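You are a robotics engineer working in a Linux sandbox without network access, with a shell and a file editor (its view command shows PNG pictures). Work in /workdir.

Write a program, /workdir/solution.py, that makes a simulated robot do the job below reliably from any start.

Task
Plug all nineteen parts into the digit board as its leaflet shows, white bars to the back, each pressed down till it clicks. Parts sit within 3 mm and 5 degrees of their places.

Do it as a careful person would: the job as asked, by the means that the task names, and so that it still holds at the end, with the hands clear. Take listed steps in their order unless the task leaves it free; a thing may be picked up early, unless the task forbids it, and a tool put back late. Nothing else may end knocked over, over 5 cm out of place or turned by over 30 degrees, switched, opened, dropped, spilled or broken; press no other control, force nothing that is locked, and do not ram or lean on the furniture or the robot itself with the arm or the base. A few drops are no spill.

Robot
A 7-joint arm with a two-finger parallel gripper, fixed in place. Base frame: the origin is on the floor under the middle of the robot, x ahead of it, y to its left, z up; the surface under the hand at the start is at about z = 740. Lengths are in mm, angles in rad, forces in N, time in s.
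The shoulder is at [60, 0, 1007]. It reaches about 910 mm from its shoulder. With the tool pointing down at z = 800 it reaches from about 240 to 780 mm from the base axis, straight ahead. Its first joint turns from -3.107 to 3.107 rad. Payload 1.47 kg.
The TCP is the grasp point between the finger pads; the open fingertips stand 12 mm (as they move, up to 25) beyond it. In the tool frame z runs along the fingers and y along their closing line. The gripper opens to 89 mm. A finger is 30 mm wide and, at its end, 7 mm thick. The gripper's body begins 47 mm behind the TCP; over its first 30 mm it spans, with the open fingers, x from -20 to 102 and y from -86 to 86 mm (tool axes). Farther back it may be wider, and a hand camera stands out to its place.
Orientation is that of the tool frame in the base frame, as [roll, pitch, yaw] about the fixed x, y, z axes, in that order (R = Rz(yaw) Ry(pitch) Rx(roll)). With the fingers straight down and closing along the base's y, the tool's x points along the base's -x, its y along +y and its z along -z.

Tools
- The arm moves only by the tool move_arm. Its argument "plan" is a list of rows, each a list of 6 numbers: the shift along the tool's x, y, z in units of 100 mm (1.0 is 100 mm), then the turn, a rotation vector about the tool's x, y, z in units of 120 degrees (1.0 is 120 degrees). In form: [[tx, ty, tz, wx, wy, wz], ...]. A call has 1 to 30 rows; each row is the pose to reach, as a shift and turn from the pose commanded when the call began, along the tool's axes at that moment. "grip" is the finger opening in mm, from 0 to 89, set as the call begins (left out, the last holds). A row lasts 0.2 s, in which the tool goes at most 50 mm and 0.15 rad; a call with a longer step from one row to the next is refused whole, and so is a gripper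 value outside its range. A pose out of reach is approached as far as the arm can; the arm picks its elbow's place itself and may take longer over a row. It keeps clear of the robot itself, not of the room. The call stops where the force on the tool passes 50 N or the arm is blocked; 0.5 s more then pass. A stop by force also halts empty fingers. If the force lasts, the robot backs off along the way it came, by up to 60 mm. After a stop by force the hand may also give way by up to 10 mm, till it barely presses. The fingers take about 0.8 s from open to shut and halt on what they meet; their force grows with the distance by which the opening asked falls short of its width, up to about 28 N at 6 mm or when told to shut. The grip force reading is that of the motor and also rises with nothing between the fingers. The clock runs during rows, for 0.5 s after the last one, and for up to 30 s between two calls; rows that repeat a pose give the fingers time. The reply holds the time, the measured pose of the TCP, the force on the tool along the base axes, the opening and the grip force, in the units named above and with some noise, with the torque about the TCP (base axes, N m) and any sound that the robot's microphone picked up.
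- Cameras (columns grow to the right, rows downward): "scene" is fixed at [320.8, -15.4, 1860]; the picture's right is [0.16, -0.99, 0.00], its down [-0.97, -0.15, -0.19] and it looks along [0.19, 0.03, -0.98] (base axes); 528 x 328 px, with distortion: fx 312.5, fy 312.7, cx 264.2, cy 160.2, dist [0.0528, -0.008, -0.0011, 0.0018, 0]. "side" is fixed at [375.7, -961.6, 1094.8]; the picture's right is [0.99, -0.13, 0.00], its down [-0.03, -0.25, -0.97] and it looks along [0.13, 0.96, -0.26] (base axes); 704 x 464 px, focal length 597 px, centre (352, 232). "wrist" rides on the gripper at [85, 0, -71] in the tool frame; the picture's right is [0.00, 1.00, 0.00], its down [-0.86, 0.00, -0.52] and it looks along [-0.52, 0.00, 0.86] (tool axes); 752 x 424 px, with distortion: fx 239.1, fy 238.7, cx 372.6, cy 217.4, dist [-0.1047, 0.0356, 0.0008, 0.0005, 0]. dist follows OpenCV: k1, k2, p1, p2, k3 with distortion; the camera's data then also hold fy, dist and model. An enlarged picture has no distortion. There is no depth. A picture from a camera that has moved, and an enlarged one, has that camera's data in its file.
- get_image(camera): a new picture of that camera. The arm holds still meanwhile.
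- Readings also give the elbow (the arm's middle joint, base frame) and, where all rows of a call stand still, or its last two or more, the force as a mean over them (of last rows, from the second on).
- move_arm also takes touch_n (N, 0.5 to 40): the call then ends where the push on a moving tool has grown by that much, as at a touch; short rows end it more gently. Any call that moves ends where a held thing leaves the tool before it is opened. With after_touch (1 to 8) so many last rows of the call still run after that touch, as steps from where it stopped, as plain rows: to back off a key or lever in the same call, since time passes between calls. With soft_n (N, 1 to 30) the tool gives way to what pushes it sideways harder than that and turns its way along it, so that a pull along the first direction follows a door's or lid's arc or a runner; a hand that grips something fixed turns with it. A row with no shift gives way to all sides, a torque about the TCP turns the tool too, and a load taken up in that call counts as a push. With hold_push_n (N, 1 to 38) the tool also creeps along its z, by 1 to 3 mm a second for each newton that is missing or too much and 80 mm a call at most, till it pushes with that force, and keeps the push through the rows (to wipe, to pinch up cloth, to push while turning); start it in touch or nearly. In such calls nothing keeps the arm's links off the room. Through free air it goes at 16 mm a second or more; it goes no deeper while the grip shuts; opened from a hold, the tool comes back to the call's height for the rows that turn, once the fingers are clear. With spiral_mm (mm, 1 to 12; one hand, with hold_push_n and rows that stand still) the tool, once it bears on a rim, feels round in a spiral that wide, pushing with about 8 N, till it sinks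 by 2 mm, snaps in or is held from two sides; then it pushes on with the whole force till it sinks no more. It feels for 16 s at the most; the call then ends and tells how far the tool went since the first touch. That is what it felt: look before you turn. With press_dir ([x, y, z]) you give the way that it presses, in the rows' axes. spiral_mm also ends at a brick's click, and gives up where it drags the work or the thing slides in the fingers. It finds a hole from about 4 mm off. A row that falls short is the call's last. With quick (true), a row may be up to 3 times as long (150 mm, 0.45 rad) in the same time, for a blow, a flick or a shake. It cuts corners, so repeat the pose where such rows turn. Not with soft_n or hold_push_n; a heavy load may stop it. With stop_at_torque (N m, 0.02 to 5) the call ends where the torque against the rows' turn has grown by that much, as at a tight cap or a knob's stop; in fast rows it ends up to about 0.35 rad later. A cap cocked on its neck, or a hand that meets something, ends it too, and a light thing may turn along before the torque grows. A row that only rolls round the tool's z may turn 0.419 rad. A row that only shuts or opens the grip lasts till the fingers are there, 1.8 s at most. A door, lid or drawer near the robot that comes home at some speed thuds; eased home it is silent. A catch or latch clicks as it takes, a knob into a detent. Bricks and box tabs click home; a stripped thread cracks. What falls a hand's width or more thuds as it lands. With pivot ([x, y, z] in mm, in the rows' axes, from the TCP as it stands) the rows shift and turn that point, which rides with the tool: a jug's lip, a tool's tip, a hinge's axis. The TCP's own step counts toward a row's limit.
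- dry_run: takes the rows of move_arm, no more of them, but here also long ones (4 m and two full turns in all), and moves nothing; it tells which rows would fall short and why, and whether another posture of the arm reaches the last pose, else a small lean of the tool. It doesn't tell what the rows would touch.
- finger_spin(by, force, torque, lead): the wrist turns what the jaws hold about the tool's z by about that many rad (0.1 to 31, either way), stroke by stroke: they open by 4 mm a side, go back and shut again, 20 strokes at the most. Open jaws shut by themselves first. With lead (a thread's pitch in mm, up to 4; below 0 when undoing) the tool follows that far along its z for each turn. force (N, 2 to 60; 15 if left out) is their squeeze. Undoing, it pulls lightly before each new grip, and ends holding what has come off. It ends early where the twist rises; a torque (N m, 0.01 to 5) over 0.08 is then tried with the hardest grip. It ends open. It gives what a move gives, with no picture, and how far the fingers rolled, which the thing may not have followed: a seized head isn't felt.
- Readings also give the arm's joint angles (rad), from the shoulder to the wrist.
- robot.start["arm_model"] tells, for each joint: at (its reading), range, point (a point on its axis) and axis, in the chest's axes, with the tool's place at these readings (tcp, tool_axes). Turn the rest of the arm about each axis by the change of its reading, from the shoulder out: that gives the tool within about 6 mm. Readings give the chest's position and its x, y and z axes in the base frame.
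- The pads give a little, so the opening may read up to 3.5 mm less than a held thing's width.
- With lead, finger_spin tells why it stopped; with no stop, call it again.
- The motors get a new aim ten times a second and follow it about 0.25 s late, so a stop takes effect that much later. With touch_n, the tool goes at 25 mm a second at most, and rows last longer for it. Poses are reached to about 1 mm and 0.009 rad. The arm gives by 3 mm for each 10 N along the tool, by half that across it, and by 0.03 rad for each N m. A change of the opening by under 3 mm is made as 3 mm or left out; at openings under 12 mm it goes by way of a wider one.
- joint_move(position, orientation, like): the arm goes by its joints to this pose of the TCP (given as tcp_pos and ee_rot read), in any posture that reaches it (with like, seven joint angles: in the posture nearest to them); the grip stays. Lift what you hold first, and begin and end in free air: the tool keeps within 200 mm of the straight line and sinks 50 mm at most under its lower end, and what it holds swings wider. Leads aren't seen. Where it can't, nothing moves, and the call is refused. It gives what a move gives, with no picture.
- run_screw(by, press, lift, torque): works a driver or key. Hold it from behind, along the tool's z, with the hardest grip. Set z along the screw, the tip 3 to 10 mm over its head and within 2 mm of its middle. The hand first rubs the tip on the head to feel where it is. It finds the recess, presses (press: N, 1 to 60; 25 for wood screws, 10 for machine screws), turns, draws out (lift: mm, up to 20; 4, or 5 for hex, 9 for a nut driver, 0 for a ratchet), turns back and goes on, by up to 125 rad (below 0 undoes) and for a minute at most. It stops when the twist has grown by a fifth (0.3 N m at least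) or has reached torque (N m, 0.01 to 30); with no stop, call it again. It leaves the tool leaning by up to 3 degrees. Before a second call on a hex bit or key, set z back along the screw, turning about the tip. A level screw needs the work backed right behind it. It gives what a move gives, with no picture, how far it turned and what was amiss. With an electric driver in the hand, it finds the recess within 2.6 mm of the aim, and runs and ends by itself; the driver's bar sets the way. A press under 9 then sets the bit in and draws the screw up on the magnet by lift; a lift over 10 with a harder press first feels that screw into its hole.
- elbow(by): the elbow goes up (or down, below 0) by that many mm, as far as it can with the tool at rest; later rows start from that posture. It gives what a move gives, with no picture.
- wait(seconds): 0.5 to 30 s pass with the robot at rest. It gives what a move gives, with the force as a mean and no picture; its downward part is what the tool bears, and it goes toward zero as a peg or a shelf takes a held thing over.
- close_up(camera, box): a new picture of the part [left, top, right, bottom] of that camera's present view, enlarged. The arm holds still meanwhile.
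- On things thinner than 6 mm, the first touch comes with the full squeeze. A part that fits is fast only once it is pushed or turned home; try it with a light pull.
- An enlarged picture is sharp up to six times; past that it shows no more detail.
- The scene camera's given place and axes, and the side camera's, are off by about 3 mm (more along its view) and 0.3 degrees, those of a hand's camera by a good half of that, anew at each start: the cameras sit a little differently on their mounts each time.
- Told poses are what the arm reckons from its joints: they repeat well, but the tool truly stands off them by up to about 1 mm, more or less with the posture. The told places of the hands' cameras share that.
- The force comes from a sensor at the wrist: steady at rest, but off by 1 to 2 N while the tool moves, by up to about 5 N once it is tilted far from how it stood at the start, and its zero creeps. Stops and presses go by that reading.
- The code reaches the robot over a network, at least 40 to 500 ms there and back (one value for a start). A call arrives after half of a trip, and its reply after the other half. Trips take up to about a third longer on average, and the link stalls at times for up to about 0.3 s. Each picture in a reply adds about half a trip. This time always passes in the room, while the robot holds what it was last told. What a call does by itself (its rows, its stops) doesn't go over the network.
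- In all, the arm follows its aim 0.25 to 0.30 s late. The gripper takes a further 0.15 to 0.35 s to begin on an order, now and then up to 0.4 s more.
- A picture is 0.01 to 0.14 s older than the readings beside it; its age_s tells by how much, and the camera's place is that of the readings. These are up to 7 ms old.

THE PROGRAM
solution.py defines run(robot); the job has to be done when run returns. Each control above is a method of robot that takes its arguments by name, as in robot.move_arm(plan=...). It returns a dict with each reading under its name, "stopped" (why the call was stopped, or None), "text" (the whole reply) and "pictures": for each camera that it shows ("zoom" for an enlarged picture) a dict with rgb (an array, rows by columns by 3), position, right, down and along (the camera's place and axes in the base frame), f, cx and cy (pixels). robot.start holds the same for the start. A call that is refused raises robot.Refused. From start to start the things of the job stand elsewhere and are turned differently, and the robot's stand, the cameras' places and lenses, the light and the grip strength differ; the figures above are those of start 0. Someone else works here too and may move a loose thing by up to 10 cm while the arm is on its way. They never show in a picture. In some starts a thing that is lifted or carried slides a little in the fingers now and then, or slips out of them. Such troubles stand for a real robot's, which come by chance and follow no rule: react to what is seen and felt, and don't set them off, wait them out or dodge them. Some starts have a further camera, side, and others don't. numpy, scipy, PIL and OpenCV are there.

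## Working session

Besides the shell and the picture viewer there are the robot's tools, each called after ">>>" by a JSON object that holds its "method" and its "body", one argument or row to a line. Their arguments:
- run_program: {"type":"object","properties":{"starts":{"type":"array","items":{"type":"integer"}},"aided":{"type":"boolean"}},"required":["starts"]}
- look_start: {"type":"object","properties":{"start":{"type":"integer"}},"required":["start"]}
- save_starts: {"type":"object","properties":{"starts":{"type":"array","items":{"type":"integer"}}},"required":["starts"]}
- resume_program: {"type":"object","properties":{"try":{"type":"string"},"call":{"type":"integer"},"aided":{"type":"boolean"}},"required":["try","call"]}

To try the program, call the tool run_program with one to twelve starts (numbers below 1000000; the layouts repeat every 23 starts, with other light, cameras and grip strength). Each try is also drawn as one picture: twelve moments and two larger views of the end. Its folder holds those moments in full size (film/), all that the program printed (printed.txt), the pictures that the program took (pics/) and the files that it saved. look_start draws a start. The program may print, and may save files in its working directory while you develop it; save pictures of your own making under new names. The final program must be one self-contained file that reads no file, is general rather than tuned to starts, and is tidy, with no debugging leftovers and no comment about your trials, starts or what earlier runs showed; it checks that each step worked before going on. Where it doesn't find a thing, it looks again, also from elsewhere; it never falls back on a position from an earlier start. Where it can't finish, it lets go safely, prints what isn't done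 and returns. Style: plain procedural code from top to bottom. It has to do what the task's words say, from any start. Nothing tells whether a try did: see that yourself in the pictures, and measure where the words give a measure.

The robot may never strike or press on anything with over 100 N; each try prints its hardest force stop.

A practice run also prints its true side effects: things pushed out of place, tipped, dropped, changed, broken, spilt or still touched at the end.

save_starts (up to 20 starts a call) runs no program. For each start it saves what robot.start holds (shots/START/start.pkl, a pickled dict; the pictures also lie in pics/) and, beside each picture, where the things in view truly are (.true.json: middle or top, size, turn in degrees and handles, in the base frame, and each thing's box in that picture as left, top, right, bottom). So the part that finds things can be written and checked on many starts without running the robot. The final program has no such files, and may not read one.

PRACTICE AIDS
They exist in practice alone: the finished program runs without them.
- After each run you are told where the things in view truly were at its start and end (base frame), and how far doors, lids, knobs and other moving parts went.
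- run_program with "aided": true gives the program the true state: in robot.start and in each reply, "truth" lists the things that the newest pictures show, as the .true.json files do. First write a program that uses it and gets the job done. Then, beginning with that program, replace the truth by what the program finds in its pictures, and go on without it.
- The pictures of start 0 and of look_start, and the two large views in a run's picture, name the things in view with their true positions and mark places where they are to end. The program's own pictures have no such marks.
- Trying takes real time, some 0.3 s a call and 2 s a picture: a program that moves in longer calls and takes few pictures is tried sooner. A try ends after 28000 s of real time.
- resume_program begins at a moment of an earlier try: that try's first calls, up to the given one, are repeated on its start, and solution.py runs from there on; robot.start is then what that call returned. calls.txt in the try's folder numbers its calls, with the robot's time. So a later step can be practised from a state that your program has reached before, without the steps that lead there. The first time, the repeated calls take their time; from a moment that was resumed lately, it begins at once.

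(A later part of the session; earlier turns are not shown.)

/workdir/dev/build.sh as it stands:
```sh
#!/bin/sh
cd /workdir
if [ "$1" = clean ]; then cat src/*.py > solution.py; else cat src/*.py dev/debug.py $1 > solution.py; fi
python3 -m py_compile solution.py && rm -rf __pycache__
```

>>> {"method": "run_program", "body": {
  "starts": [69,55,56,57,58,60],
  "aided": false
}}

```text
start 69: the program ran to its end; ended at 1766 s after 943 calls; force stops 0; side effects: none; picture: runs/027_start69/film.png
truly, at the start (base frame, mm): decoder block middle [803.0, 309.0, 760.0], turned -164.0 degrees; display block middle [652.0, -377.0, 760.0], turned -4.0 degrees; beige resistor block middle [439.0, 148.0, 748.0], turned -7.0 degrees; beige resistor block middle [392.0, -80.0, 747.0], turned 48.0 degrees; beige resistor block middle [443.0, -147.0, 747.0], turned -79.0 degrees; beige resistor block middle [735.0, -348.0, 747.0], turned -162.0 degrees; beige resistor block middle [723.0, -145.0, 751.0], turned 100.0 degrees; beige resistor block middle [549.0, -172.0, 761.0], turned -90.0 degrees; beige resistor block middle [369.0, -155.0, 747.0], turned 25.0 degrees; green button block middle [372.0, 37.0, 749.0], turned -165.0 degrees; blue resistor block middle [435.0, 5.0, 747.0], turned -120.0 degrees; green button block middle [720.0, 129.0, 749.0], turned 6.0 degrees; blue resistor block middle [720.0, 180.0, 747.0], turned -160.0 degrees; green button block middle [359.0, 164.0, 749.0], turned -152.0 degrees; blue resistor block middle [737.0, 63.0, 747.0], turned -132.0 degrees; green button block middle [816.0, -278.0, 749.0], turned -91.0 degrees
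truly, at the end (base frame, mm): decoder block middle [590.0, 32.0, 771.0], turned -90.0 degrees; display block middle [590.0, -108.0, 771.0], turned -90.0 degrees; beige resistor block middle [674.0, -36.0, 769.0], turned 90.0 degrees; beige resistor block middle [534.0, -36.0, 769.0], turned 90.0 degrees; beige resistor block middle [618.0, -36.0, 769.0], turned 90.0 degrees; beige resistor block middle [590.0, -36.0, 769.0], turned 91.0 degrees; beige resistor block middle [646.0, -36.0, 769.0], turned 90.0 degrees; beige resistor block middle [506.0, -36.0, 769.0], turned 90.0 degrees; beige resistor block middle [562.0, -36.0, 769.0], turned 90.0 degrees; green button block middle [527.0, 94.0, 770.0], turned 90.0 degrees; blue resistor block middle [569.0, 148.0, 769.0], turned 90.0 degrees; green button block middle [611.0, 94.0, 770.0], turned 90.0 degrees; blue resistor block middle [527.0, 148.0, 769.0], turned 90.0 degrees; green button block middle [653.0, 94.0, 770.0], turned 89.0 degrees; blue resistor block middle [611.0, 148.0, 769.0], turned 90.0 degrees; green button block middle [569.0, 94.0, 770.0], turned 90.0 degrees
 close d93 2v blue [395. 143. 748.] q2.18 -> [395.1 142.8 747.7] q2.21 up[-1. -0. -0.]
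  plan d94 plug cost 5.9 (4.5) w32 o41.0 lean 30/60 
   REFUSED it found no way there; nothing moved [414. 253. 851.] [ 0.53 -0.03  0.01  2.84 -0.26 -0.3  -0.73] from [386. 144. 844.] [ 0.4  -0.31  0.    2.87 -1.14  0.28 -1.56]
  trace [414. 253. 851.]
  held d95 [ 0.85 -0.19  0.32] [-0.05  0.96  0.13] w 32.0 sockets [-0.14 -0.42]
  held d96 [-0.39  0.07  0.41] [ 0.04  0.59 -0.09] w 32.0 sockets [0. 0.]
   touch 2.5 off [ 0.5  -0.33  4.89] [-0.4, -1.0, 1.1]
   press 25 -0.5 [-4.0, -2.1, 25.3] 14.3 True
   SHORT [528.1 148.6 859.2] [523.3, 147.8, 843.9] [-0.1, -0.9, 0.3] [0.307, 0.23, 0.0, 2.129, 0.002, 0.798, 0.307] ["joints allow a turn about the tool's z of: [2.793, -3.491]"]
== red [72. 22.] t=1614.8 call 813 pic 194 wall 2351
  close d97 2v red [ 753. -205.  747.] q2.23 -> [ 753.  -205.3  746.7] q2.20 up[-1. -0. -0.]
  plan d98 stage cost 6.8 (1.0) w30 o39.0 lean 15/15 [ 377. -236.  747.]
  close d99 2v red [ 375. -247.  747.] q2.05 -> [ 375.6 -246.3  746.7] q2.21 up[-1.  0.  0.]
  plan d100 plug cost 3.2 (2.0) w30 o39.0 lean 45/45 
  held d101 [ 1.87 -0.08  0.05] [ 0.01  0.   -0.06] w 29.9 sockets [0. 0.]
  held d102 [ 0.4   0.17 -0.24] [-0.01 -0.    0.08] w 29.9 sockets [0. 0.]
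   touch 2.5 off [0.03 0.28 4.69] [-0.5, -0.9, 1.5]
   press 25 -0.3 [-4.2, -0.3, 24.0] 20.3 True
   SHORT [662.1  33.1 862.4] [656.8, 32.3, 842.8] [-0.4, -0.8, 0.4] [0.066, 0.564, -0.014, 1.628, 0.005, 0.962, 0.051] ["joints allow a turn about the tool's z of: [3.491, -3.665]"]
== black [-72.  22.] t=1703.5 call 861 pic 202 wall 2467
  close d103 2v black [ 545. -362.  747.] q2.08 -> [ 544.8 -362.2  746.7] q2.17 up[1. 0. 0.]
  plan d104 plug cost 5.1 (2.3) w30 o39.0 lean 35/55 
  held d105 [-0.7   0.28  0.18] [-0.05 -0.08 -0.18] w 29.9 sockets [-0.26 -0.29]
  held d106 [-0.02  0.16  0.16] [ 0.03 -0.06  0.08] w 29.9 sockets [0. 0.]
   touch 2.5 off [0.23 0.08 4.89] [-0.3, -1.0, 1.7]
   press 25 -0.5 [-3.8, -1.4, 24.9] 20.3 True
   SHORT [518.3  32.7 862.6] [513.3, 32.4, 847.3] [-0.9, -1.1, 0.7] [0.106, 0.124, -0.035, 2.265, 0.005, 0.754, 0.068] ["joints allow a turn about the tool's z of: [2.967, -3.142]"]
== check 19
END 19 {'calls': 686, 'pics': 209, 'n': 106, 't': 1765.1, 'seated': np.float64(811.7148208500278)} {'viewpoints': 13, 'travel': 21, 'photograph': 5, 'find_board': 3, 'read_survey': 118, 'read_close_ups': 30, 'plan_move': 128, 'measure_held': 11} wall 2545.0931713581085 rss 562

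start 55: the program ran to its end; ended at 1380 s after 783 calls; force stops 0; side effects: none; picture: runs/027_start55/film.png
truly, at the start (base frame, mm): decoder block middle [680.0, 367.0, 766.0], turned -90.0 degrees; display block middle [656.0, -227.0, 764.0], turned -137.0 degrees; beige resistor block middle [486.0, 469.0, 747.0], turned 16.0 degrees; beige resistor block middle [398.0, -190.0, 747.0], turned -47.0 degrees; beige resistor block middle [297.0, 87.0, 747.0], turned 46.0 degrees; beige resistor block middle [683.0, -278.0, 747.0], turned 171.0 degrees; beige resistor block middle [732.0, 18.0, 747.0], turned -130.0 degrees; beige resistor block middle [491.0, -301.0, 747.0], turned -99.0 degrees; beige resistor block middle [823.0, -182.0, 747.0], turned -120.0 degrees; green button block middle [633.0, 292.0, 753.0], turned 0.0 degrees; blue resistor block middle [598.0, 459.0, 747.0], turned 135.0 degrees; green button block middle [384.0, 219.0, 749.0], turned -139.0 degrees; blue resistor block middle [309.0, 270.0, 747.0], turned 119.0 degrees; green button block middle [796.0, 394.0, 749.0], turned 116.0 degrees; blue resistor block middle [374.0, 399.0, 747.0], turned 78.0 degrees; green button block middle [440.0, 51.0, 749.0], turned 61.0 degrees
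truly, at the end (base frame, mm): decoder block middle [590.0, 132.0, 771.0], turned -90.0 degrees; display block middle [590.0, -8.0, 771.0], turned -90.0 degrees; beige resistor block middle [674.0, 64.0, 769.0], turned 90.0 degrees; beige resistor block middle [646.0, 64.0, 769.0], turned 90.0 degrees; beige resistor block middle [562.0, 64.0, 769.0], turned 90.0 degrees; beige resistor block middle [618.0, 64.0, 769.0], turned 90.0 degrees; beige resistor block middle [506.0, 64.0, 769.0], turned 90.0 degrees; beige resistor block middle [590.0, 64.0, 769.0], turned 90.0 degrees; beige resistor block middle [534.0, 64.0, 769.0], turned 90.0 degrees; green button block middle [569.0, 194.0, 770.0], turned -90.0 degrees; blue resistor block middle [527.0, 248.0, 769.0], turned 90.0 degrees; green button block middle [653.0, 194.0, 770.0], turned 91.0 degrees; blue resistor block middle [653.0, 248.0, 769.0], turned 90.0 degrees; green button block middle [611.0, 194.0, 770.0], turned 89.0 degrees; blue resistor block middle [611.0, 248.0, 769.0], turned 90.0 degrees; green button block middle [527.0, 194.0, 770.0], turned 90.0 degrees
 -0.16] w 31.9 sockets [0. 0.]
  held d84 [-0.28 -0.41  0.01] [ 0.01 -0.   -0.02] w 31.9 sockets [0. 0.]
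   touch 2.5 off [ 0.19 -0.    5.67] [0.2, 0.3, 0.2]
   press 25 0.4 [-3.1, -1.5, 24.6] 20.9 True
   SHORT [569.1 248.9 859.3] [564.7, 246.5, 840.9] [0.3, 0.3, -0.8] [0.449, 0.456, 0.007, 1.806, -0.005, 0.895, 0.459] ["joints allow a turn about the tool's z of: [3.142, -4.014]"]
== blue [-63. 138.] t=1202.1 call 658 pic 140 wall 1751
  close d85 2v blue [374. 307. 747.] q2.05 -> [373.9 307.3 746.9] q2.15 up[-1. -0.  0.]
  plan d86 plug cost 2.7 (1.6) w32 o41.0 lean 30/60 
  held d87 [-0.11 -0.71  0.22] [-0.01  1.11  0.02] w 31.9 sockets [ 0.21 -0.21]
  held d88 [0.02 0.05 0.12] [-0.02  0.42  0.03] w 31.9 sockets [0. 0.]
   touch 2.5 off [-0.41  0.12  5.87] [0.1, 0.5, 0.1]
   press 25 0.4 [-3.2, -0.5, 25.4] 20.5 True
   SHORT [526.6 248.5 859.3] [523.0, 246.8, 842.2] [0.3, 0.2, -0.8] [0.482, 0.342, 0.009, 1.974, -0.003, 0.84, 0.496] ["joints allow a turn about the tool's z of: [3.142, -4.189]"]
== red [72. 22.] t=1251.3 call 687 pic 145 wall 1810
  close d89 2v red [446. -86. 746.] q2.15 -> [446.  -85.5 745.9] q2.15 up[-1.  0.  0.]
  plan d90 plug cost 8.3 (5.0) w30 o39.0 lean 60/30 
  held d91 [-0.06 -0.05 -0.98] [-0.49  0.    0.13] w 30.0 sockets [0. 0.]
  held d92 [ 0. -0.  0.] [-0. -0. -0.] w 30.0 sockets [0. 0.]
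   touch 2.5 off [-0.27  0.15  5.67] [0.6, 0.4, 0.4]
   press 25 0.4 [-3.1, -0.2, 23.9] 20.5 True
   SHORT [661.6 132.2 862.6] [657.3, 131.5, 841.9] [0.2, 0.6, -0.8] [0.227, 0.611, -0.01, 1.553, 0.005, 0.991, 0.215] ["joints allow a turn about the tool's z of: [3.316, -3.665]"]
== black [-72.  22.] t=1313.3 call 715 pic 150 wall 1895
  close d93 2v black [ 769. -250.  746.] q2.03 -> [ 768.6 -250.9  745.9] q2.23 up[-1.  0. -0.]
  plan d94 plug cost 4.0 (2.3) w30 o39.0 lean 35/55 
  held d95 [ 0.57 -0.68 -3.11] [-0.02  0.09  0.07] w 30.0 sockets [ 0.11 -0.14]
  held d96 [ 0.43  0.42 -0.13] [-0.04  0.04  0.21] w 30.0 sockets [0. 0.]
   touch 2.5 off [ 0.83 -0.08  5.57] [0.4, 0.5, 0.1]
   press 25 0.1 [-2.9, 0.5, 23.1] 15.2 True
   STOP stopped in row 3: the held thing left the tool; the commanded pose is now the measured one [513.9, 130.8, 821.3] [0.3, 0.6, -0.3]
== check 19
END 19 {'calls': 595, 'pics': 157, 'n': 96, 't': 1378.1, 'seated': np.float64(810.9438061178276)} {'viewpoints': 9, 'travel': 16, 'photograph': 4, 'find_board': 2, 'read_survey': 48, 'read_close_ups': 24, 'plan_move': 89, 'measure_held': 11} wall 1972.0690937042236 rss 541

start 56: the program ran to its end; ended at 1612 s after 867 calls; force stops 0; side effects: none; picture: runs/027_start56/film.png
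truly, at the start (base frame, mm): decoder block middle [666.0, 252.0, 760.0], turned 87.0 degrees; display block middle [683.0, -378.0, 766.0], turned -90.0 degrees; beige resistor block middle [435.0, 73.0, 747.0], turned -81.0 degrees; beige resistor block middle [422.0, -19.0, 747.0], turned -88.0 degrees; beige resistor block middle [532.0, -488.0, 747.0], turned -71.0 degrees; beige resistor block middle [529.0, -430.0, 747.0], turned 144.0 degrees; beige resistor block middle [797.0, -348.0, 747.0], turned 167.0 degrees; beige resistor block middle [802.0, -451.0, 747.0], turned -114.0 degrees; beige resistor block middle [444.0, -387.0, 747.0], turned 86.0 degrees; green button block middle [495.0, 92.0, 754.0], turned -3.0 degrees; blue resistor block middle [577.0, 264.0, 747.0], turned -26.0 degrees; green button block middle [596.0, 93.0, 754.0], turned 0.0 degrees; blue resistor block middle [373.0, -84.0, 747.0], turned 113.0 degrees; green button block middle [393.0, 162.0, 749.0], turned -58.0 degrees; blue resistor block middle [469.0, 270.0, 747.0], turned -20.0 degrees; green button block middle [606.0, -465.0, 749.0], turned -61.0 degrees
truly, at the end (base frame, mm): decoder block middle [590.0, -68.0, 771.0], turned -90.0 degrees; display block middle [590.0, -208.0, 771.0], turned -90.0 degrees; beige resistor block middle [562.0, -136.0, 769.0], turned 90.0 degrees; beige resistor block middle [674.0, -136.0, 769.0], turned 90.0 degrees; beige resistor block middle [590.0, -136.0, 769.0], turned 90.0 degrees; beige resistor block middle [618.0, -136.0, 769.0], turned 89.0 degrees; beige resistor block middle [534.0, -136.0, 769.0], turned 90.0 degrees; beige resistor block middle [646.0, -136.0, 769.0], turned 90.0 degrees; beige resistor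 block middle [506.0, -136.0, 769.0], turned 90.0 degrees; green button block middle [527.0, -6.0, 770.0], turned 90.0 degrees; blue resistor block middle [653.0, 48.0, 769.0], turned -92.0 degrees; green button block middle [653.0, -6.0, 770.0], turned 90.0 degrees; blue resistor block middle [569.0, 48.0, 769.0], turned -90.0 degrees; green button block middle [611.0, -6.0, 770.0], turned 90.0 degrees; blue resistor block middle [527.0, 48.0, 769.0], turned 90.0 degrees; green button block middle [569.0, -6.0, 770.0], turned 91.0 degrees
   -0.56 -0.  ] w 31.9 sockets [0. 0.]
   touch 2.5 off [ 0.33 -0.17  5.8 ] [0.1, 0.2, 0.3]
   press 25 0.6 [-3.0, -0.7, 24.2] 20.4 True
   SHORT [569.3  47.4 860. ] [564.1, 47.0, 842.4] [0.0, -0.1, 0.0] [0.08, 0.286, 0.014, 2.058, -0.007, 0.806, 0.098] ["joints allow a turn about the tool's z of: [3.142, -3.316]"]
== blue [-63. 138.] t=1454.0 call 743 pic 151 wall 2067
  close d92 2v blue [375. 212. 746.] q2.05 -> [374.6 210.9 746.2] q2.20 up[-1. -0.  0.]
  plan d93 plug cost 4.0 (1.7) w32 o41.0 lean 35/55 
  held d94 [-0.16 -0.76  0.39] [-0.07  0.09  0.17] w 31.9 sockets [ 0.04 -0.82]
  held d95 [-0.85 -0.16  0.06] [ 0.02  1.12 -0.06] w 31.9 sockets [0. 0.]
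   touch 2.5 off [0.13 0.41 6.1 ] [-0.1, 0.3, 0.5]
   press 25 0.7 [-3.1, 0.2, 24.9] 20.8 True
   SHORT [528.   47.6 858.9] [523.3, 46.9, 843.9] [0.1, -0.4, -0.4] [0.077, 0.169, 0.023, 2.215, -0.003, 0.771, 0.099] ["joints allow a turn about the tool's z of: [2.967, -3.142]"]
== red [72. 22.] t=1503.0 call 772 pic 156 wall 2124
  close d96 2v red [ 432. -165.  745.] q2.14 -> [ 431.7 -164.9  745.2] q2.21 up[-1.  0. -0.]
  plan d97 plug cost 3.3 (2.1) w30 o39.0 lean 45/45 
  held d98 [-1.   -0.81 -0.16] [ 0.02 -0.   -0.03] w 30.0 sockets [0. 0.]
  held d99 [0.61 0.18 0.07] [ 0.02 -0.   -0.07] w 30.0 sockets [0. 0.]
   touch 2.5 off [-0.22 -0.02  5.8 ] [-0.3, 0.6, 0.3]
   press 25 0.4 [-3.9, 0.4, 25.0] 20.8 True
   SHORT [662.  -69.1 860.6] [657.6, -67.7, 842.0] [-0.1, 0.7, -0.1] [-0.124, 0.581, 0.01, 1.602, 0.0, 0.976, -0.113] ["joints allow a turn about the tool's z of: [3.665, -3.491]"]
== black [-72.  22.] t=1552.2 call 801 pic 161 wall 2187
  close d100 2v black [ 357. -176.  745.] q1.91 -> [ 357.  -176.2  745.2] q2.19 up[1. 0. 0.]
  plan d101 plug cost 4.5 (2.0) w30 o39.0 lean 45/45 
  held d102 [-0.44  0.5   0.05] [-0.    0.    0.04] w 30.0 sockets [0. 0.]
  held d103 [0.04 0.2  0.05] [-0.01  0.   -0.01] w 30.0 sockets [0. 0.]
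   touch 2.5 off [0.28 0.41 5.9 ] [0.2, -0.1, 0.5]
   press 25 0.7 [-2.9, 0.5, 24.5] 20.4 True
   SHORT [518.2 -68.  862.1] [513.4, -67.4, 845.5] [0.1, 0.1, -0.5] [-0.182, 0.143, 0.035, 2.244, -0.005, 0.764, -0.147] ["joints allow a turn about the tool's z of: [3.142, -2.967]"]
== check 19
END 19 {'calls': 667, 'pics': 168, 'n': 103, 't': 1611.4, 'seated': np.float64(810.208616374037)} {'viewpoints': 9, 'travel': 17, 'photograph': 4, 'find_board': 2, 'read_survey': 67, 'read_close_ups': 21, 'plan_move': 160, 'measure_held': 12, 'plan_drag': 6} wall 2256.179433107376 rss 594

start 57: the program ran to its end; ended at 1820 s after 910 calls; force stops 0; side effects: none; picture: runs/027_start57/film.png
truly, at the start (base frame, mm): decoder block middle [298.0, 208.0, 760.0], turned 140.0 degrees; display block middle [842.0, -324.0, 760.0], turned 156.0 degrees; beige resistor block middle [400.0, 107.0, 747.0], turned 73.0 degrees; beige resistor block middle [329.0, -68.0, 747.0], turned -65.0 degrees; beige resistor block middle [738.0, -151.0, 747.0], turned 125.0 degrees; beige resistor block middle [688.0, -346.0, 747.0], turned 145.0 degrees; beige resistor block middle [397.0, -143.0, 747.0], turned -127.0 degrees; beige resistor block middle [419.0, -23.0, 747.0], turned 47.0 degrees; beige resistor block middle [259.0, -194.0, 747.0], turned -143.0 degrees; green button block middle [328.0, 72.0, 749.0], turned 168.0 degrees; blue resistor block middle [459.0, 146.0, 752.0], turned -175.0 degrees; green button block middle [749.0, 340.0, 749.0], turned -14.0 degrees; blue resistor block middle [780.0, 270.0, 747.0], turned 129.0 degrees; green button block middle [567.0, 203.0, 749.0], turned 84.0 degrees; blue resistor block middle [600.0, 381.0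, 747.0], turned 103.0 degrees; green button block middle [748.0, -223.0, 749.0], turned 177.0 degrees
truly, at the end (base frame, mm): decoder block middle [590.0, 32.0, 771.0], turned -90.0 degrees; display block middle [590.0, -108.0, 771.0], turned -90.0 degrees; beige resistor block middle [534.0, -36.0, 769.0], turned 90.0 degrees; beige resistor block middle [590.0, -36.0, 769.0], turned 90.0 degrees; beige resistor block middle [506.0, -36.0, 769.0], turned 91.0 degrees; beige resistor block middle [618.0, -36.0, 769.0], turned 90.0 degrees; beige resistor block middle [646.0, -36.0, 769.0], turned 90.0 degrees; beige resistor block middle [674.0, -36.0, 769.0], turned 90.0 degrees; beige resistor block middle [562.0, -36.0, 769.0], turned 90.0 degrees; green button block middle [653.0, 94.0, 770.0], turned 90.0 degrees; blue resistor block middle [569.0, 148.0, 769.0], turned -90.0 degrees; green button block middle [569.0, 94.0, 770.0], turned 90.0 degrees; blue resistor block middle [527.0, 148.0, 769.0], turned 90.0 degrees; green button block middle [611.0, 94.0, 770.0], turned 90.0 degrees; blue resistor block middle [611.0, 148.0, 769.0], turned 90.0 degrees; green button block middle [527.0, 94.0, 770.0], turned 90.0 degrees
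.307, 0.34, -0.026, 1.979, 0.012, 0.829, 0.271] ["joints allow a turn about the tool's z of: [3.491, -4.014]"]
== blue [-63. 138.] t=1646.5 call 784 pic 158 wall 2236
  close d96 2v blue [374. 266. 748.] q2.05 -> [373.2 265.9 747. ] q2.23 up[-1. -0.  0.]
  plan d97 plug cost 2.9 (1.7) w32 o41.0 lean 35/55 
   REFUSED it found no way there; nothing moved [502. 148. 846.] [ 0.64  0.36  0.02  2.73  0.68 -0.92 -0.05] from [310. 322. 858.] [ 0.87 -0.18  0.05  2.71 -0.46  0.31 -0.3 ]
  trace [502. 148. 846.]
  held d98 [-0.15 -0.86  0.53] [-0.08  0.1   0.24] w 32.0 sockets [ 0.05 -0.54]
  held d99 [-0.5   0.46  0.04] [-0.01  1.16  0.01] w 32.0 sockets [0. 0.]
   touch 2.5 off [0.75 0.07 5.17] [0.4, -0.2, 0.3]
   press 25 -0.3 [-1.9, -1.0, 23.6] 20.7 True
   SHORT [527.7 148.2 858.7] [522.8, 146.8, 843.8] [0.6, -0.1, 0.0] [0.298, 0.225, 0.009, 2.136, -0.007, 0.792, 0.311] ["joints allow a turn about the tool's z of: [2.793, -3.491]"]
== red [72. 22.] t=1700.5 call 813 pic 163 wall 2299
  close d100 2v red [ 578. -376.  746.] q2.17 -> [ 577.8 -375.7  746. ] q2.26 up[-1.  0.  0.]
  plan d101 plug cost 4.7 (2.2) w30 o39.0 lean 35/55 
  held d102 [-0.58 -0.22 -0.07] [-0.09  0.81  0.32] w 29.9 sockets [-0.41 -0.44]
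  held d103 [0.54 0.01 0.52] [ 0.03  0.51 -0.12] w 29.9 sockets [0. 0.]
   touch 2.5 off [ 0.07 -0.1   5.17] [0.6, -0.2, 0.6]
   press 25 -0.3 [-2.1, -0.9, 23.6] 20.4 True
   SHORT [662.2  31.4 860.7] [656.7, 31.3, 842.1] [0.8, -0.3, -0.2] [0.058, 0.565, -0.009, 1.627, 0.009, 0.962, 0.047] ["joints allow a turn about the tool's z of: [3.491, -3.665]"]
== black [-72.  22.] t=1754.2 call 842 pic 168 wall 2363
  close d104 2v black [ 385. -220.  746.] q1.97 -> [ 385.  -220.2  746. ] q2.13 up[ 1. -0.  0.]
  plan d105 plug cost 4.9 (2.1) w30 o39.0 lean 35/55 
  held d106 [0.11 0.2  0.21] [-0.   -0.08  0.01] w 29.9 sockets [-0.32 -0.38]
  held d107 [-0.46  0.15 -2.31] [ 0.01 -1.17  0.01] w 29.9 sockets [0. 0.]
   touch 2.5 off [0.17 0.17 5.27] [0.4, -0.5, 0.7]
   press 25 -0.4 [-3.4, -0.5, 24.9] 20.4 True
   SHORT [517.8  31.5 860.6] [512.8, 31.5, 846.3] [0.4, -0.2, 0.0] [0.108, 0.127, -0.038, 2.26, 0.005, 0.763, 0.07] ["joints allow a turn about the tool's z of: [2.967, -3.142]"]
== check 19
END 19 {'calls': 701, 'pics': 175, 'n': 107, 't': 1817.9, 'seated': np.float64(811.0351691405473)} {'viewpoints': 9, 'travel': 20, 'photograph': 4, 'find_board': 2, 'read_survey': 54, 'read_close_ups': 20, 'plan_move': 184, 'measure_held': 12} wall 2443.806795835495 rss 543

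start 58: the program ran to its end; ended at 1202 s after 733 calls; force stops 0; side effects: none; picture: runs/027_start58/film.png
truly, at the start (base frame, mm): decoder block middle [554.0, 368.0, 760.0], turned 19.0 degrees; display block middle [824.0, -332.0, 760.0], turned 147.0 degrees; beige resistor block middle [729.0, 96.0, 747.0], turned -111.0 degrees; beige resistor block middle [291.0, -176.0, 747.0], turned 144.0 degrees; beige resistor block middle [680.0, -352.0, 747.0], turned 96.0 degrees; beige resistor block middle [338.0, -251.0, 747.0], turned -27.0 degrees; beige resistor block middle [373.0, -127.0, 747.0], turned 51.0 degrees; beige resistor block middle [595.0, -357.0, 747.0], turned -22.0 degrees; beige resistor block middle [740.0, -108.0, 747.0], turned -49.0 degrees; green button block middle [374.0, 44.0, 749.0], turned 1.0 degrees; blue resistor block middle [431.0, 96.0, 747.0], turned 38.0 degrees; green button block middle [738.0, 193.0, 749.0], turned -17.0 degrees; blue resistor block middle [649.0, 372.0, 747.0], turned -81.0 degrees; green button block middle [739.0, 20.0, 749.0], turned 35.0 degrees; blue resistor block middle [314.0, 173.0, 747.0], turned 124.0 degrees; green button block middle [474.0, -382.0, 749.0], turned -124.0 degrees
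truly, at the end (base frame, mm): decoder block middle [590.0, 32.0, 771.0], turned -90.0 degrees; display block middle [590.0, -108.0, 771.0], turned -90.0 degrees; beige resistor block middle [506.0, -36.0, 769.0], turned 90.0 degrees; beige resistor block middle [534.0, -36.0, 769.0], turned 90.0 degrees; beige resistor block middle [590.0, -36.0, 769.0], turned 90.0 degrees; beige resistor block middle [674.0, -36.0, 769.0], turned 92.0 degrees; beige resistor block middle [618.0, -36.0, 769.0], turned 90.0 degrees; beige resistor block middle [562.0, -36.0, 769.0], turned 90.0 degrees; beige resistor block middle [646.0, -36.0, 769.0], turned 90.0 degrees; green button block middle [653.0, 94.0, 770.0], turned 90.0 degrees; blue resistor block middle [569.0, 148.0, 769.0], turned 90.0 degrees; green button block middle [569.0, 94.0, 770.0], turned 89.0 degrees; blue resistor block middle [527.0, 148.0, 769.0], turned 90.0 degrees; green button block middle [611.0, 94.0, 770.0], turned 90.0 degrees; blue resistor block middle [611.0, 148.0, 769.0], turned 90.0 degrees; green button block middle [527.0, 94.0, 770.0], turned 89.0 degrees
2v blue [373. 312. 747.] q2.05 -> [373.7 311.5 746.6] q2.22 up[-1. -0. -0.]
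  plan d80 plug cost 2.9 (1.6) w32 o41.0 lean 35/55 
   REFUSED it found no way there; nothing moved [502. 149. 845.] [ 0.64  0.36  0.02  2.73  0.68 -0.92 -0.05] from [394. 364. 881.] [ 0.77  0.01 -0.05  2.53 -0.87  0.03 -0.35]
  trace [502. 149. 845.]
  held d81 [ 0.66 -0.72  0.51] [ 0.    0.08 -0.03] w 31.9 sockets [-0.3   1.15]
  held d82 [-0.16  0.87  0.27] [-0.01  0.08  0.04] w 31.9 sockets [0. 0.]
   touch 2.5 off [-0.37  0.21  5.28] [-0.3, 0.3, 1.1]
   press 25 -0.1 [-4.2, -0.6, 24.9] 20.8 True
   SHORT [526.2 149.  859.9] [521.7, 147.8, 843.5] [0.1, 0.3, 0.4] [0.312, 0.225, -0.002, 2.138, -0.005, 0.791, 0.316] ["joints allow a turn about the tool's z of: [2.793, -3.491]"]
== red [72. 22.] t=1089.6 call 638 pic 123 wall 1568
  close d83 2v red [371. -30. 746.] q2.14 -> [371.3 -30.2 745.6] q2.24 up[-1. -0. -0.]
  plan d84 plug cost 4.2 (3.1) w30 o39.0 lean 40/50 
  held d85 [-0.41 -0.44 -0.15] [ 0.1   0.   -0.47] w 30.1 sockets [0. 0.]
  held d86 [0.25 0.45 0.03] [-0. -0.  0.] w 30.1 sockets [0. 0.]
   touch 2.5 off [-0.34 -0.11  5.18] [0.0, 0.1, 0.9]
   press 25 -0.4 [-3.3, -0.1, 24.0] 20.5 True
   SHORT [662.   33.  860.2] [656.8, 32.8, 842.3] [0.0, 0.3, 0.3] [0.052, 0.564, 0.0, 1.628, 0.003, 0.962, 0.047] ["joints allow a turn about the tool's z of: [3.491, -3.665]"]
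== black [-72.  22.] t=1134.4 call 667 pic 128 wall 1625
  close d87 2v black [ 436. -141.  746.] q2.08 -> [ 436.2 -140.3  745.6] q2.11 up[ 1.  0. -0.]
  plan d88 plug cost 6.2 (3.1) w30 o39.0 lean 30/60 
   REFUSED it found no way there; nothing moved [447. -78. 872.] [ 0.12 -0.19  0.    2.93  0.89 -0.36  0.65] from [ 427. -142.  843.] [-0.38 -0.17 -0.    2.74  1.14  0.31  1.49]
  trace [447. -78. 872.]
  held d89 [ 0.06  0.25 -0.48] [-0.03 -0.36 -0.09] w 30.1 sockets [-0.38  1.87]
  held d90 [-0.28 -0.18  0.1 ] [ 0.02 -0.29 -0.01] w 30.1 sockets [0. 0.]
   touch 2.5 off [-0.24 -0.17  5.18] [0.0, 0.0, 1.1]
   press 25 -0.1 [-3.7, -0.4, 24.6] 20.5 True
   SHORT [517.6  32.6 861.8] [512.9, 32.2, 846.1] [0.2, -0.1, 0.3] [0.091, 0.129, -0.019, 2.26, 0.002, 0.763, 0.068] ["joints allow a turn about the tool's z of: [2.967, -3.142]"]
== check 19
END 19 {'calls': 566, 'pics': 135, 'n': 90, 't': 1201.6, 'seated': np.float64(810.6248209695726)} {'viewpoints': 7, 'travel': 15, 'photograph': 3, 'find_board': 3, 'read_survey': 26, 'read_close_ups': 24, 'plan_move': 76, 'measure_held': 11} wall 1721.8205478191376 rss 538

start 60: the program ran to its end; ended at 1406 s after 844 calls; force stops 0; side effects: none; picture: runs/027_start60/film.png
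truly, at the start (base frame, mm): decoder block middle [849.0, 195.0, 760.0], turned -41.0 degrees; display block middle [378.0, -83.0, 760.0], turned -148.0 degrees; beige resistor block middle [490.0, 263.0, 747.0], turned 76.0 degrees; beige resistor block middle [405.0, -192.0, 747.0], turned -3.0 degrees; beige resistor block middle [428.0, -303.0, 747.0], turned 148.0 degrees; beige resistor block middle [443.0, -486.0, 747.0], turned -141.0 degrees; beige resistor block middle [281.0, -344.0, 747.0], turned -105.0 degrees; beige resistor block middle [480.0, -495.0, 747.0], turned -68.0 degrees; beige resistor block middle [728.0, 13.0, 747.0], turned -46.0 degrees; green button block middle [563.0, 273.0, 749.0], turned 58.0 degrees; blue resistor block middle [641.0, 275.0, 747.0], turned 120.0 degrees; green button block middle [451.0, -67.0, 749.0], turned 173.0 degrees; blue resistor block middle [448.0, 54.0, 749.0], turned -76.0 degrees; green button block middle [773.0, 173.0, 749.0], turned -12.0 degrees; blue resistor block middle [285.0, 44.0, 747.0], turned 136.0 degrees; green button block middle [733.0, -211.0, 751.0], turned 72.0 degrees
truly, at the end (base frame, mm): decoder block middle [590.0, -68.0, 771.0], turned -90.0 degrees; display block middle [590.0, -208.0, 771.0], turned -90.0 degrees; beige resistor block middle [674.0, -136.0, 769.0], turned 90.0 degrees; beige resistor block middle [646.0, -136.0, 769.0], turned -90.0 degrees; beige resistor block middle [534.0, -136.0, 769.0], turned 90.0 degrees; beige resistor block middle [562.0, -136.0, 769.0], turned 90.0 degrees; beige resistor block middle [618.0, -136.0, 769.0], turned 90.0 degrees; beige resistor block middle [590.0, -136.0, 769.0], turned 89.0 degrees; beige resistor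 block middle [506.0, -136.0, 769.0], turned 90.0 degrees; green button block middle [527.0, -6.0, 770.0], turned 90.0 degrees; blue resistor block middle [569.0, 48.0, 769.0], turned 90.0 degrees; green button block middle [653.0, -6.0, 770.0], turned 90.0 degrees; blue resistor block middle [527.0, 48.0, 769.0], turned 90.0 degrees; green button block middle [611.0, -6.0, 770.0], turned 90.0 degrees; blue resistor block middle [653.0, 48.0, 769.0], turned 90.0 degrees; green button block middle [569.0, -6.0, 770.0], turned 90.0 degrees
] [ 0.02 -0.   -0.09] w 31.9 sockets [0. 0.]
   touch 2.5 off [ 0.2  -0.22  5.05] [-0.5, 0.6, 0.4]
   press 25 -0.7 [-4.2, 0.0, 24.6] 20.7 True
   SHORT [569.9  48.  859.2] [565.6, 47.4, 843.3] [-0.4, 0.6, -0.4] [0.098, 0.288, -0.003, 2.051, -0.002, 0.81, 0.091] ["joints allow a turn about the tool's z of: [3.142, -3.316]"]
== blue [-63. 138.] t=1246.7 call 720 pic 136 wall 1906
  close d90 2v blue [375. 167. 747.] q2.05 -> [375.4 166.1 747.9] q2.24 up[ 1.  0. -0.]
  plan d91 plug cost 4.1 (1.7) w32 o41.0 lean 35/55 
  held d92 [-0.48  0.65  0.96] [-0.01 -0.11 -0.04] w 31.9 sockets [-0.46 -0.6 ]
  held d93 [ 0.42 -0.09  0.2 ] [-0.01 -1.06 -0.02] w 31.9 sockets [0. 0.]
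   touch 2.5 off [0.2  0.39 4.75] [-0.5, 0.5, 0.6]
   press 25 -0.7 [-4.1, 0.2, 25.2] 20.4 True
   SHORT [528.4  48.3 859.2] [523.0, 48.1, 844.5] [-0.4, 0.7, -0.1] [0.093, 0.166, 0.01, 2.217, 0.0, 0.77, 0.105] ["joints allow a turn about the tool's z of: [2.967, -3.142]"]
== red [72. 22.] t=1292.3 call 749 pic 141 wall 1963
  close d94 2v red [ 599. -487.  747.] q2.25 -> [ 598.4 -487.3  746.9] q2.23 up[ 1.  0. -0.]
  plan d95 plug cost 3.5 (2.4) w30 o39.0 lean 40/50 
  held d96 [-3.64  0.42 -2.36] [-0.    0.    0.02] w 30.0 sockets [-0.76 -0.62]
  held d97 [ 1.06 -0.23 -0.07] [-0.02  0.   -0.08] w 30.0 sockets [0. 0.]
   touch 2.5 off [-0.12  0.27  4.95] [-0.6, 0.8, 0.3]
   press 25 -0.7 [-4.1, 0.9, 23.5] 20.4 True
   SHORT [662.6 -67.8 861.2] [658.4, -67.8, 842.7] [-0.4, 0.3, -0.5] [-0.122, 0.581, 0.012, 1.6, -0.01, 0.976, -0.106] ["joints allow a turn about the tool's z of: [3.665, -3.491]"]
== black [-72.  22.] t=1338.4 call 778 pic 146 wall 2020
  close d98 2v black [ 808. -355.  747.] q1.86 -> [ 807.4 -355.4  746.9] q2.15 up[-1.  0.  0.]
  plan d99 plug cost 8.4 (3.0) w30 o39.0 lean 55/35 
  held d100 [0.38 0.2  0.2 ] [-0.14  0.    0.02] w 30.0 sockets [0. 0.]
  held d101 [0.39 0.35 0.36] [ 0.07  0.   -0.01] w 30.0 sockets [0. 0.]
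   touch 2.5 off [-0.12 -0.11  4.85] [-0.6, 0.8, 0.6]
   press 25 -0.5 [-3.8, 1.1, 23.6] 20.4 True
   SHORT [518.3 -68.1 862.7] [514.0, -67.2, 847.0] [-0.7, 0.9, -0.4] [-0.147, 0.141, 0.0, 2.241, 0.002, 0.766, -0.152] ["joints allow a turn about the tool's z of: [3.316, -2.967]"]
== check 19
END 19 {'calls': 659, 'pics': 153, 'n': 101, 't': 1405.9, 'seated': np.float64(811.8620678447024)} {'viewpoints': 8, 'travel': 17, 'photograph': 4, 'find_board': 2, 'read_survey': 31, 'read_close_ups': 18, 'plan_move': 156, 'measure_held': 12} wall 2114.42249250412 rss 535
```

```bash
cd /workdir; for s in 69 55 56 57 58 60; do echo "=== $s"; grep -h "Trying\|While\|Not done\|SLIP\|spiral\|dragplan\|heard\|survey" runs/027_start$s/printed.txt | cut -c1-170; done
```

```text
=== 69
  survey d1 14 2 2 6 dis2.2 dec2.2 bei2.1 bei2.0 bei2.0 bei2.2 bei2.1 bei2.1 bei1.8 gre2.2 gre2.1 gre2.1 gre2.2 blu2.2 blu2.2 blu2.3 blu2.1 red2.2 bla2.0 bla1.4 bla1.1 bl
   spiral 8 -12.1 [1.0, -0.6, 0.5] 58.0 False
   SLIP 23.9 [537.9 -35.3 824.1]
Trying again with the beige part: the part slipped.
  survey d33 14 2 2 6 bei1.8 gre2.1 gre2.2 gre2.0 gre2.1 blu2.2 blu2.1 blu2.2 blu2.1 red2.2 bla2.1 bei2.1 bei1.6 bla1.3 bla1.2 bla1.0
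   SLIP 22.4 [628.9  94.6 811. ]
Trying again with the green part: the part slipped.
  survey d52 14 2 2 6 gre2.2 gre2.2 gre2.0 blu2.2 blu2.1 blu2.2 blu2.2 red2.2 bla2.1 gre2.0 bla1.2 bla1.1
   SLIP 22.4 [ 379.9 -151.   842.7]
Trying again with the green part: the part slipped.
  survey d69 14 2 2 6 blu2.2 blu2.2 blu2.2 blu2.1 red2.2 bla2.1 gre2.2 bla1.2 bla1.2
   SLIP 4.4 [386.2 183.1 780. ]
Trying again with the blue part: the part slipped.
  survey d92 14 2 2 6 red2.2 bla2.1 blu2.2
END 19 {'calls': 686, 'pics': 209, 'n': 106, 't': 1765.1, 'seated': np.float64(811.7148208500278)} {'viewpoints': 13, 'travel': 21, 'photograph': 5, 'find_board': 3, 'rea
=== 55
  survey d1 14 2 2 5 dis2.0 dec2.3 bei2.1 bei2.0 bei2.0 bei2.0 bei2.1 bei2.0 bei2.1 gre2.3 gre2.2 gre2.1 gre1.9 blu2.2 blu2.2 blu2.2 blu2.2 red2.2 bla1.9 bla1.0
   SLIP 22.4 [395.4  49.3 839.9]
Trying again with the green part: the part slipped.
  survey d60 14 2 2 6 blu2.2 blu2.3 blu2.2 blu2.2 red2.1 bla2.0 gre2.2 bla1.2 bla1.1
Trying again with the blue part: the part isn't where it was.
END 19 {'calls': 595, 'pics': 157, 'n': 96, 't': 1378.1, 'seated': np.float64(810.9438061178276)} {'viewpoints': 9, 'travel': 16, 'photograph': 4, 'find_board': 2, 'read_
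=== 56
  survey d1 14 2 2 8 dis2.1 dec2.2 bei2.0 bei2.1 bei2.2 bei2.1 bei2.0 bei2.1 bei2.1 gre2.1 gre2.2 gre1.7 gre2.0 blu2.2 blu2.2 blu2.2 blu2.2 red2.1 bla1.9 bla1.0
  dragplan cost 21.5 way [-23.  -9.   0.] lean 38
   spiral 8 -8.3 [0.1, 1.0, 2.0] 31.9 False
   SLIP 22.9 [408.4 100.1 841.5]
Trying again with the beige part: the part slipped.
  survey d48 14 2 2 7 gre2.1 gre2.1 gre2.0 gre1.9 blu2.1 blu2.3 blu2.2 blu2.2 red2.1 bla1.9 bei2.1 bla1.3
END 19 {'calls': 667, 'pics': 168, 'n': 103, 't': 1611.4, 'seated': np.float64(810.208616374037)} {'viewpoints': 9, 'travel': 17, 'photograph': 4, 'find_board': 2, 'read_
=== 57
  survey d1 14 2 2 10 dis2.2 dec2.0 bei2.0 bei2.1 bei2.0 bei2.1 bei2.2 bei2.2 bei2.1 gre2.1 gre2.2 gre2.2 gre2.1 blu2.2 blu2.2 blu2.2 blu2.2 red2.2 bla2.0
Trying again with the decoder part: the part isn't where it was.
  survey d9 14 2 2 5 bei1.9 bei2.1 bei2.1 bei2.1 bei2.1 bei2.1 bei2.1 gre2.1 gre2.2 gre2.3 gre2.2 blu2.2 blu2.2 blu2.2 blu2.1 red2.2 bla2.0 dec2.0
END 19 {'calls': 701, 'pics': 175, 'n': 107, 't': 1817.9, 'seated': np.float64(811.0351691405473)} {'viewpoints': 9, 'travel': 20, 'photograph': 4, 'find_board': 2, 'read
=== 58
  survey d1 14 2 2 7 dis2.2 dec2.2 bei2.1 bei2.2 bei2.1 bei2.1 bei2.0 bei2.1 bei2.1 gre2.1 gre2.1 gre2.2 gre2.2 blu2.3 blu2.1 blu2.2 blu2.2 red2.1 bla2.1 bla1.2 bla1.1 bl
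   spiral 8 -12.7 [-0.8, 0.6, 1.6] 62.0 False
   spiral 8 -9.2 [0.3, 0.2, 0.5] 31.9 False
END 19 {'calls': 566, 'pics': 135, 'n': 90, 't': 1201.6, 'seated': np.float64(810.6248209695726)} {'viewpoints': 7, 'travel': 15, 'photograph': 3, 'find_board': 3, 'read_
=== 60
  survey d1 14 2 2 8 dis2.1 dec2.2 bei2.1 bei2.1 bei2.1 bei2.0 bei2.1 bei2.1 bei2.0 gre2.2 gre2.2 gre2.2 gre2.2 blu2.2 blu2.1 blu2.2 blu2.2 red2.2 bla1.9 bla1.1 bla1.1
END 19 {'calls': 659, 'pics': 153, 'n': 101, 't': 1405.9, 'seated': np.float64(811.8620678447024)} {'viewpoints': 8, 'travel': 17, 'photograph': 4, 'find_board': 2, 'read
```

View /workdir/runs/027_start69/film.png

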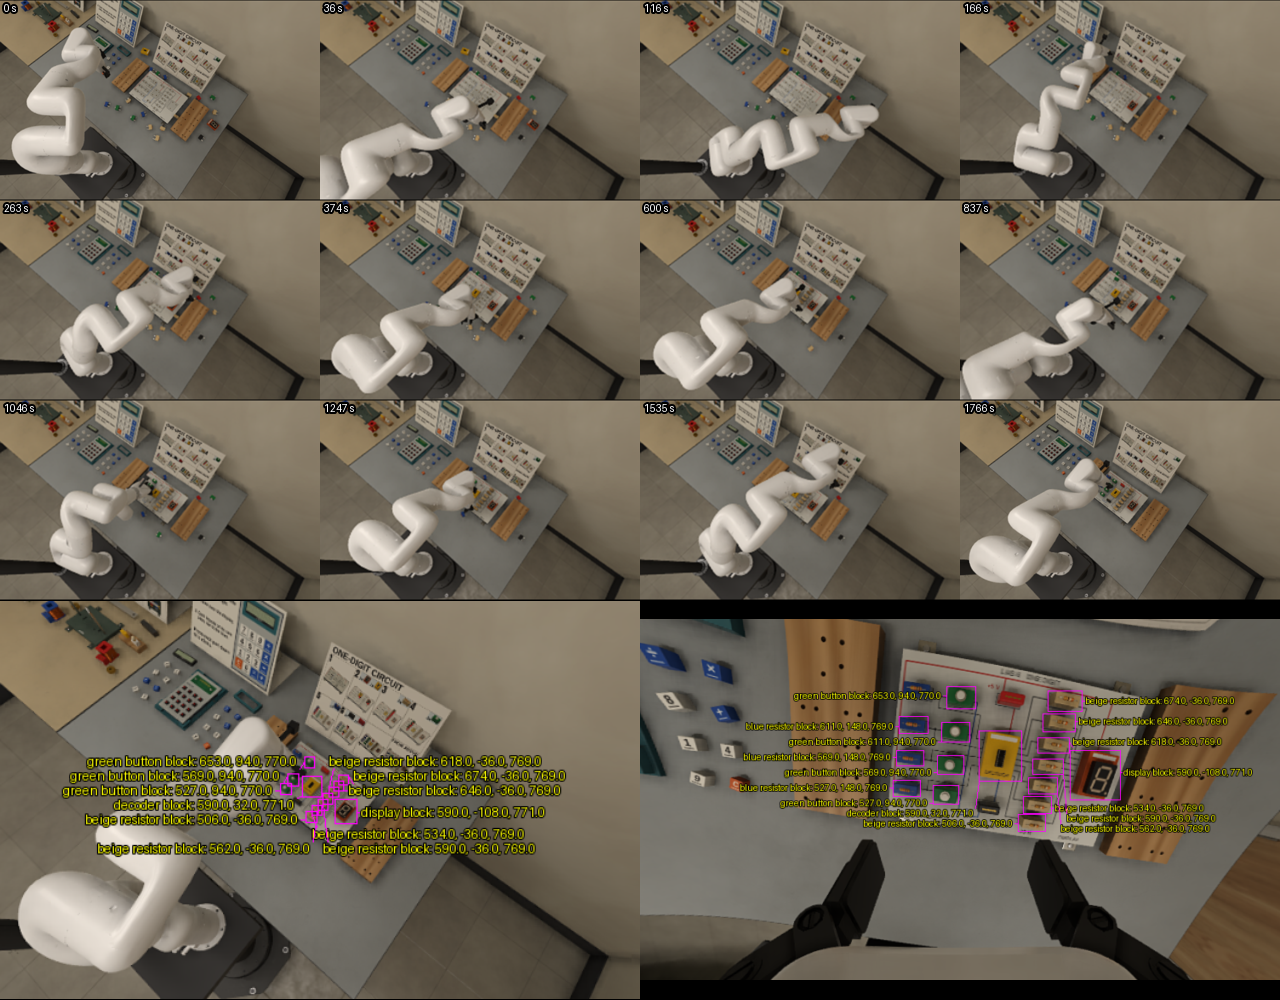

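```bash
cd /workdir && cat > dev/ends.py <<'EOF'
import sys,glob,cv2,numpy as np
rows=[]
for r in sys.argv[1:]:
    Z=sorted(glob.glob(f'/workdir/runs/{r}/pics/*zoom.png'),key=lambda f:int(f.split('/')[-1].split('_')[0]))
    im=cv2.imread(Z[-1]); im=(255*(im/255)**.7).astype(np.uint8); im=cv2.resize(im,(752,424),interpolation=cv2.INTER_AREA)
    cv2.putText(im,r,(5,18),0,.6,(0,255,255),2); rows.append(im)
while len(rows)%2: rows.append(0*rows[0])
cv2.imwrite('/tmp/ends.png',np.vstack([np.hstack(rows[i:i+2]) for i in range(0,len(rows),2)]))
EOF
python3 dev/ends.py 027_start69 027_start55 027_start56 027_start57 027_start58 027_start60; sh dev/build.sh clean; wc solution.py; grep -n "open(\|pickle\|dbg\|import " solution.py
python3 - <<'EOF'
import ast,re
s=open('/workdir/solution.py').read(); t=ast.parse(s)
names=[n.name for n in t.body if isinstance(n,(ast.FunctionDef,ast.ClassDef))]
for n in t.body:
    if isinstance(n,ast.Assign): names+=[x.id for tg in n.targets for x in ast.walk(tg) if isinstance(x,ast.Name)]
    if isinstance(n,(ast.Import,ast.ImportFrom)): names+=[a.asname or a.name for a in n.names]
print('unused:',[n for n in names if len(re.findall(r'\b'+n+r'\b',s))<2])
for f in ast.walk(t):
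    if isinstance(f,ast.FunctionDef):
        st={x.id for x in ast.walk(f) if isinstance(x,ast.Name) and isinstance(x.ctx,ast.Store)}|{a.arg for a in f.args.args}
        ld={x.id for x in ast.walk(f) if isinstance(x,ast.Name) and isinstance(x.ctx,ast.Load)}
        u=st-ld-{'_'}
        if u: print(f.name,u)
attrs=re.findall(r'\b(?:arm|bench)\.(\w+)',s)
print([a for a in set(attrs) if len(re.findall(r'\b'+a+r'\b',s))<2])
EOF
```

```text
 1760 11433 89492 solution.py
8:from functools import lru_cache
9:from itertools import product
10:from types import SimpleNamespace
12:import cv2
13:import numpy as np
14:from scipy import ndimage
15:from scipy.linalg import block_diag
16:from scipy.optimize import least_squares
17:from scipy.spatial import cKDTree
18:from scipy.spatial.transform import Rotation
unused: ['run']
[]
```

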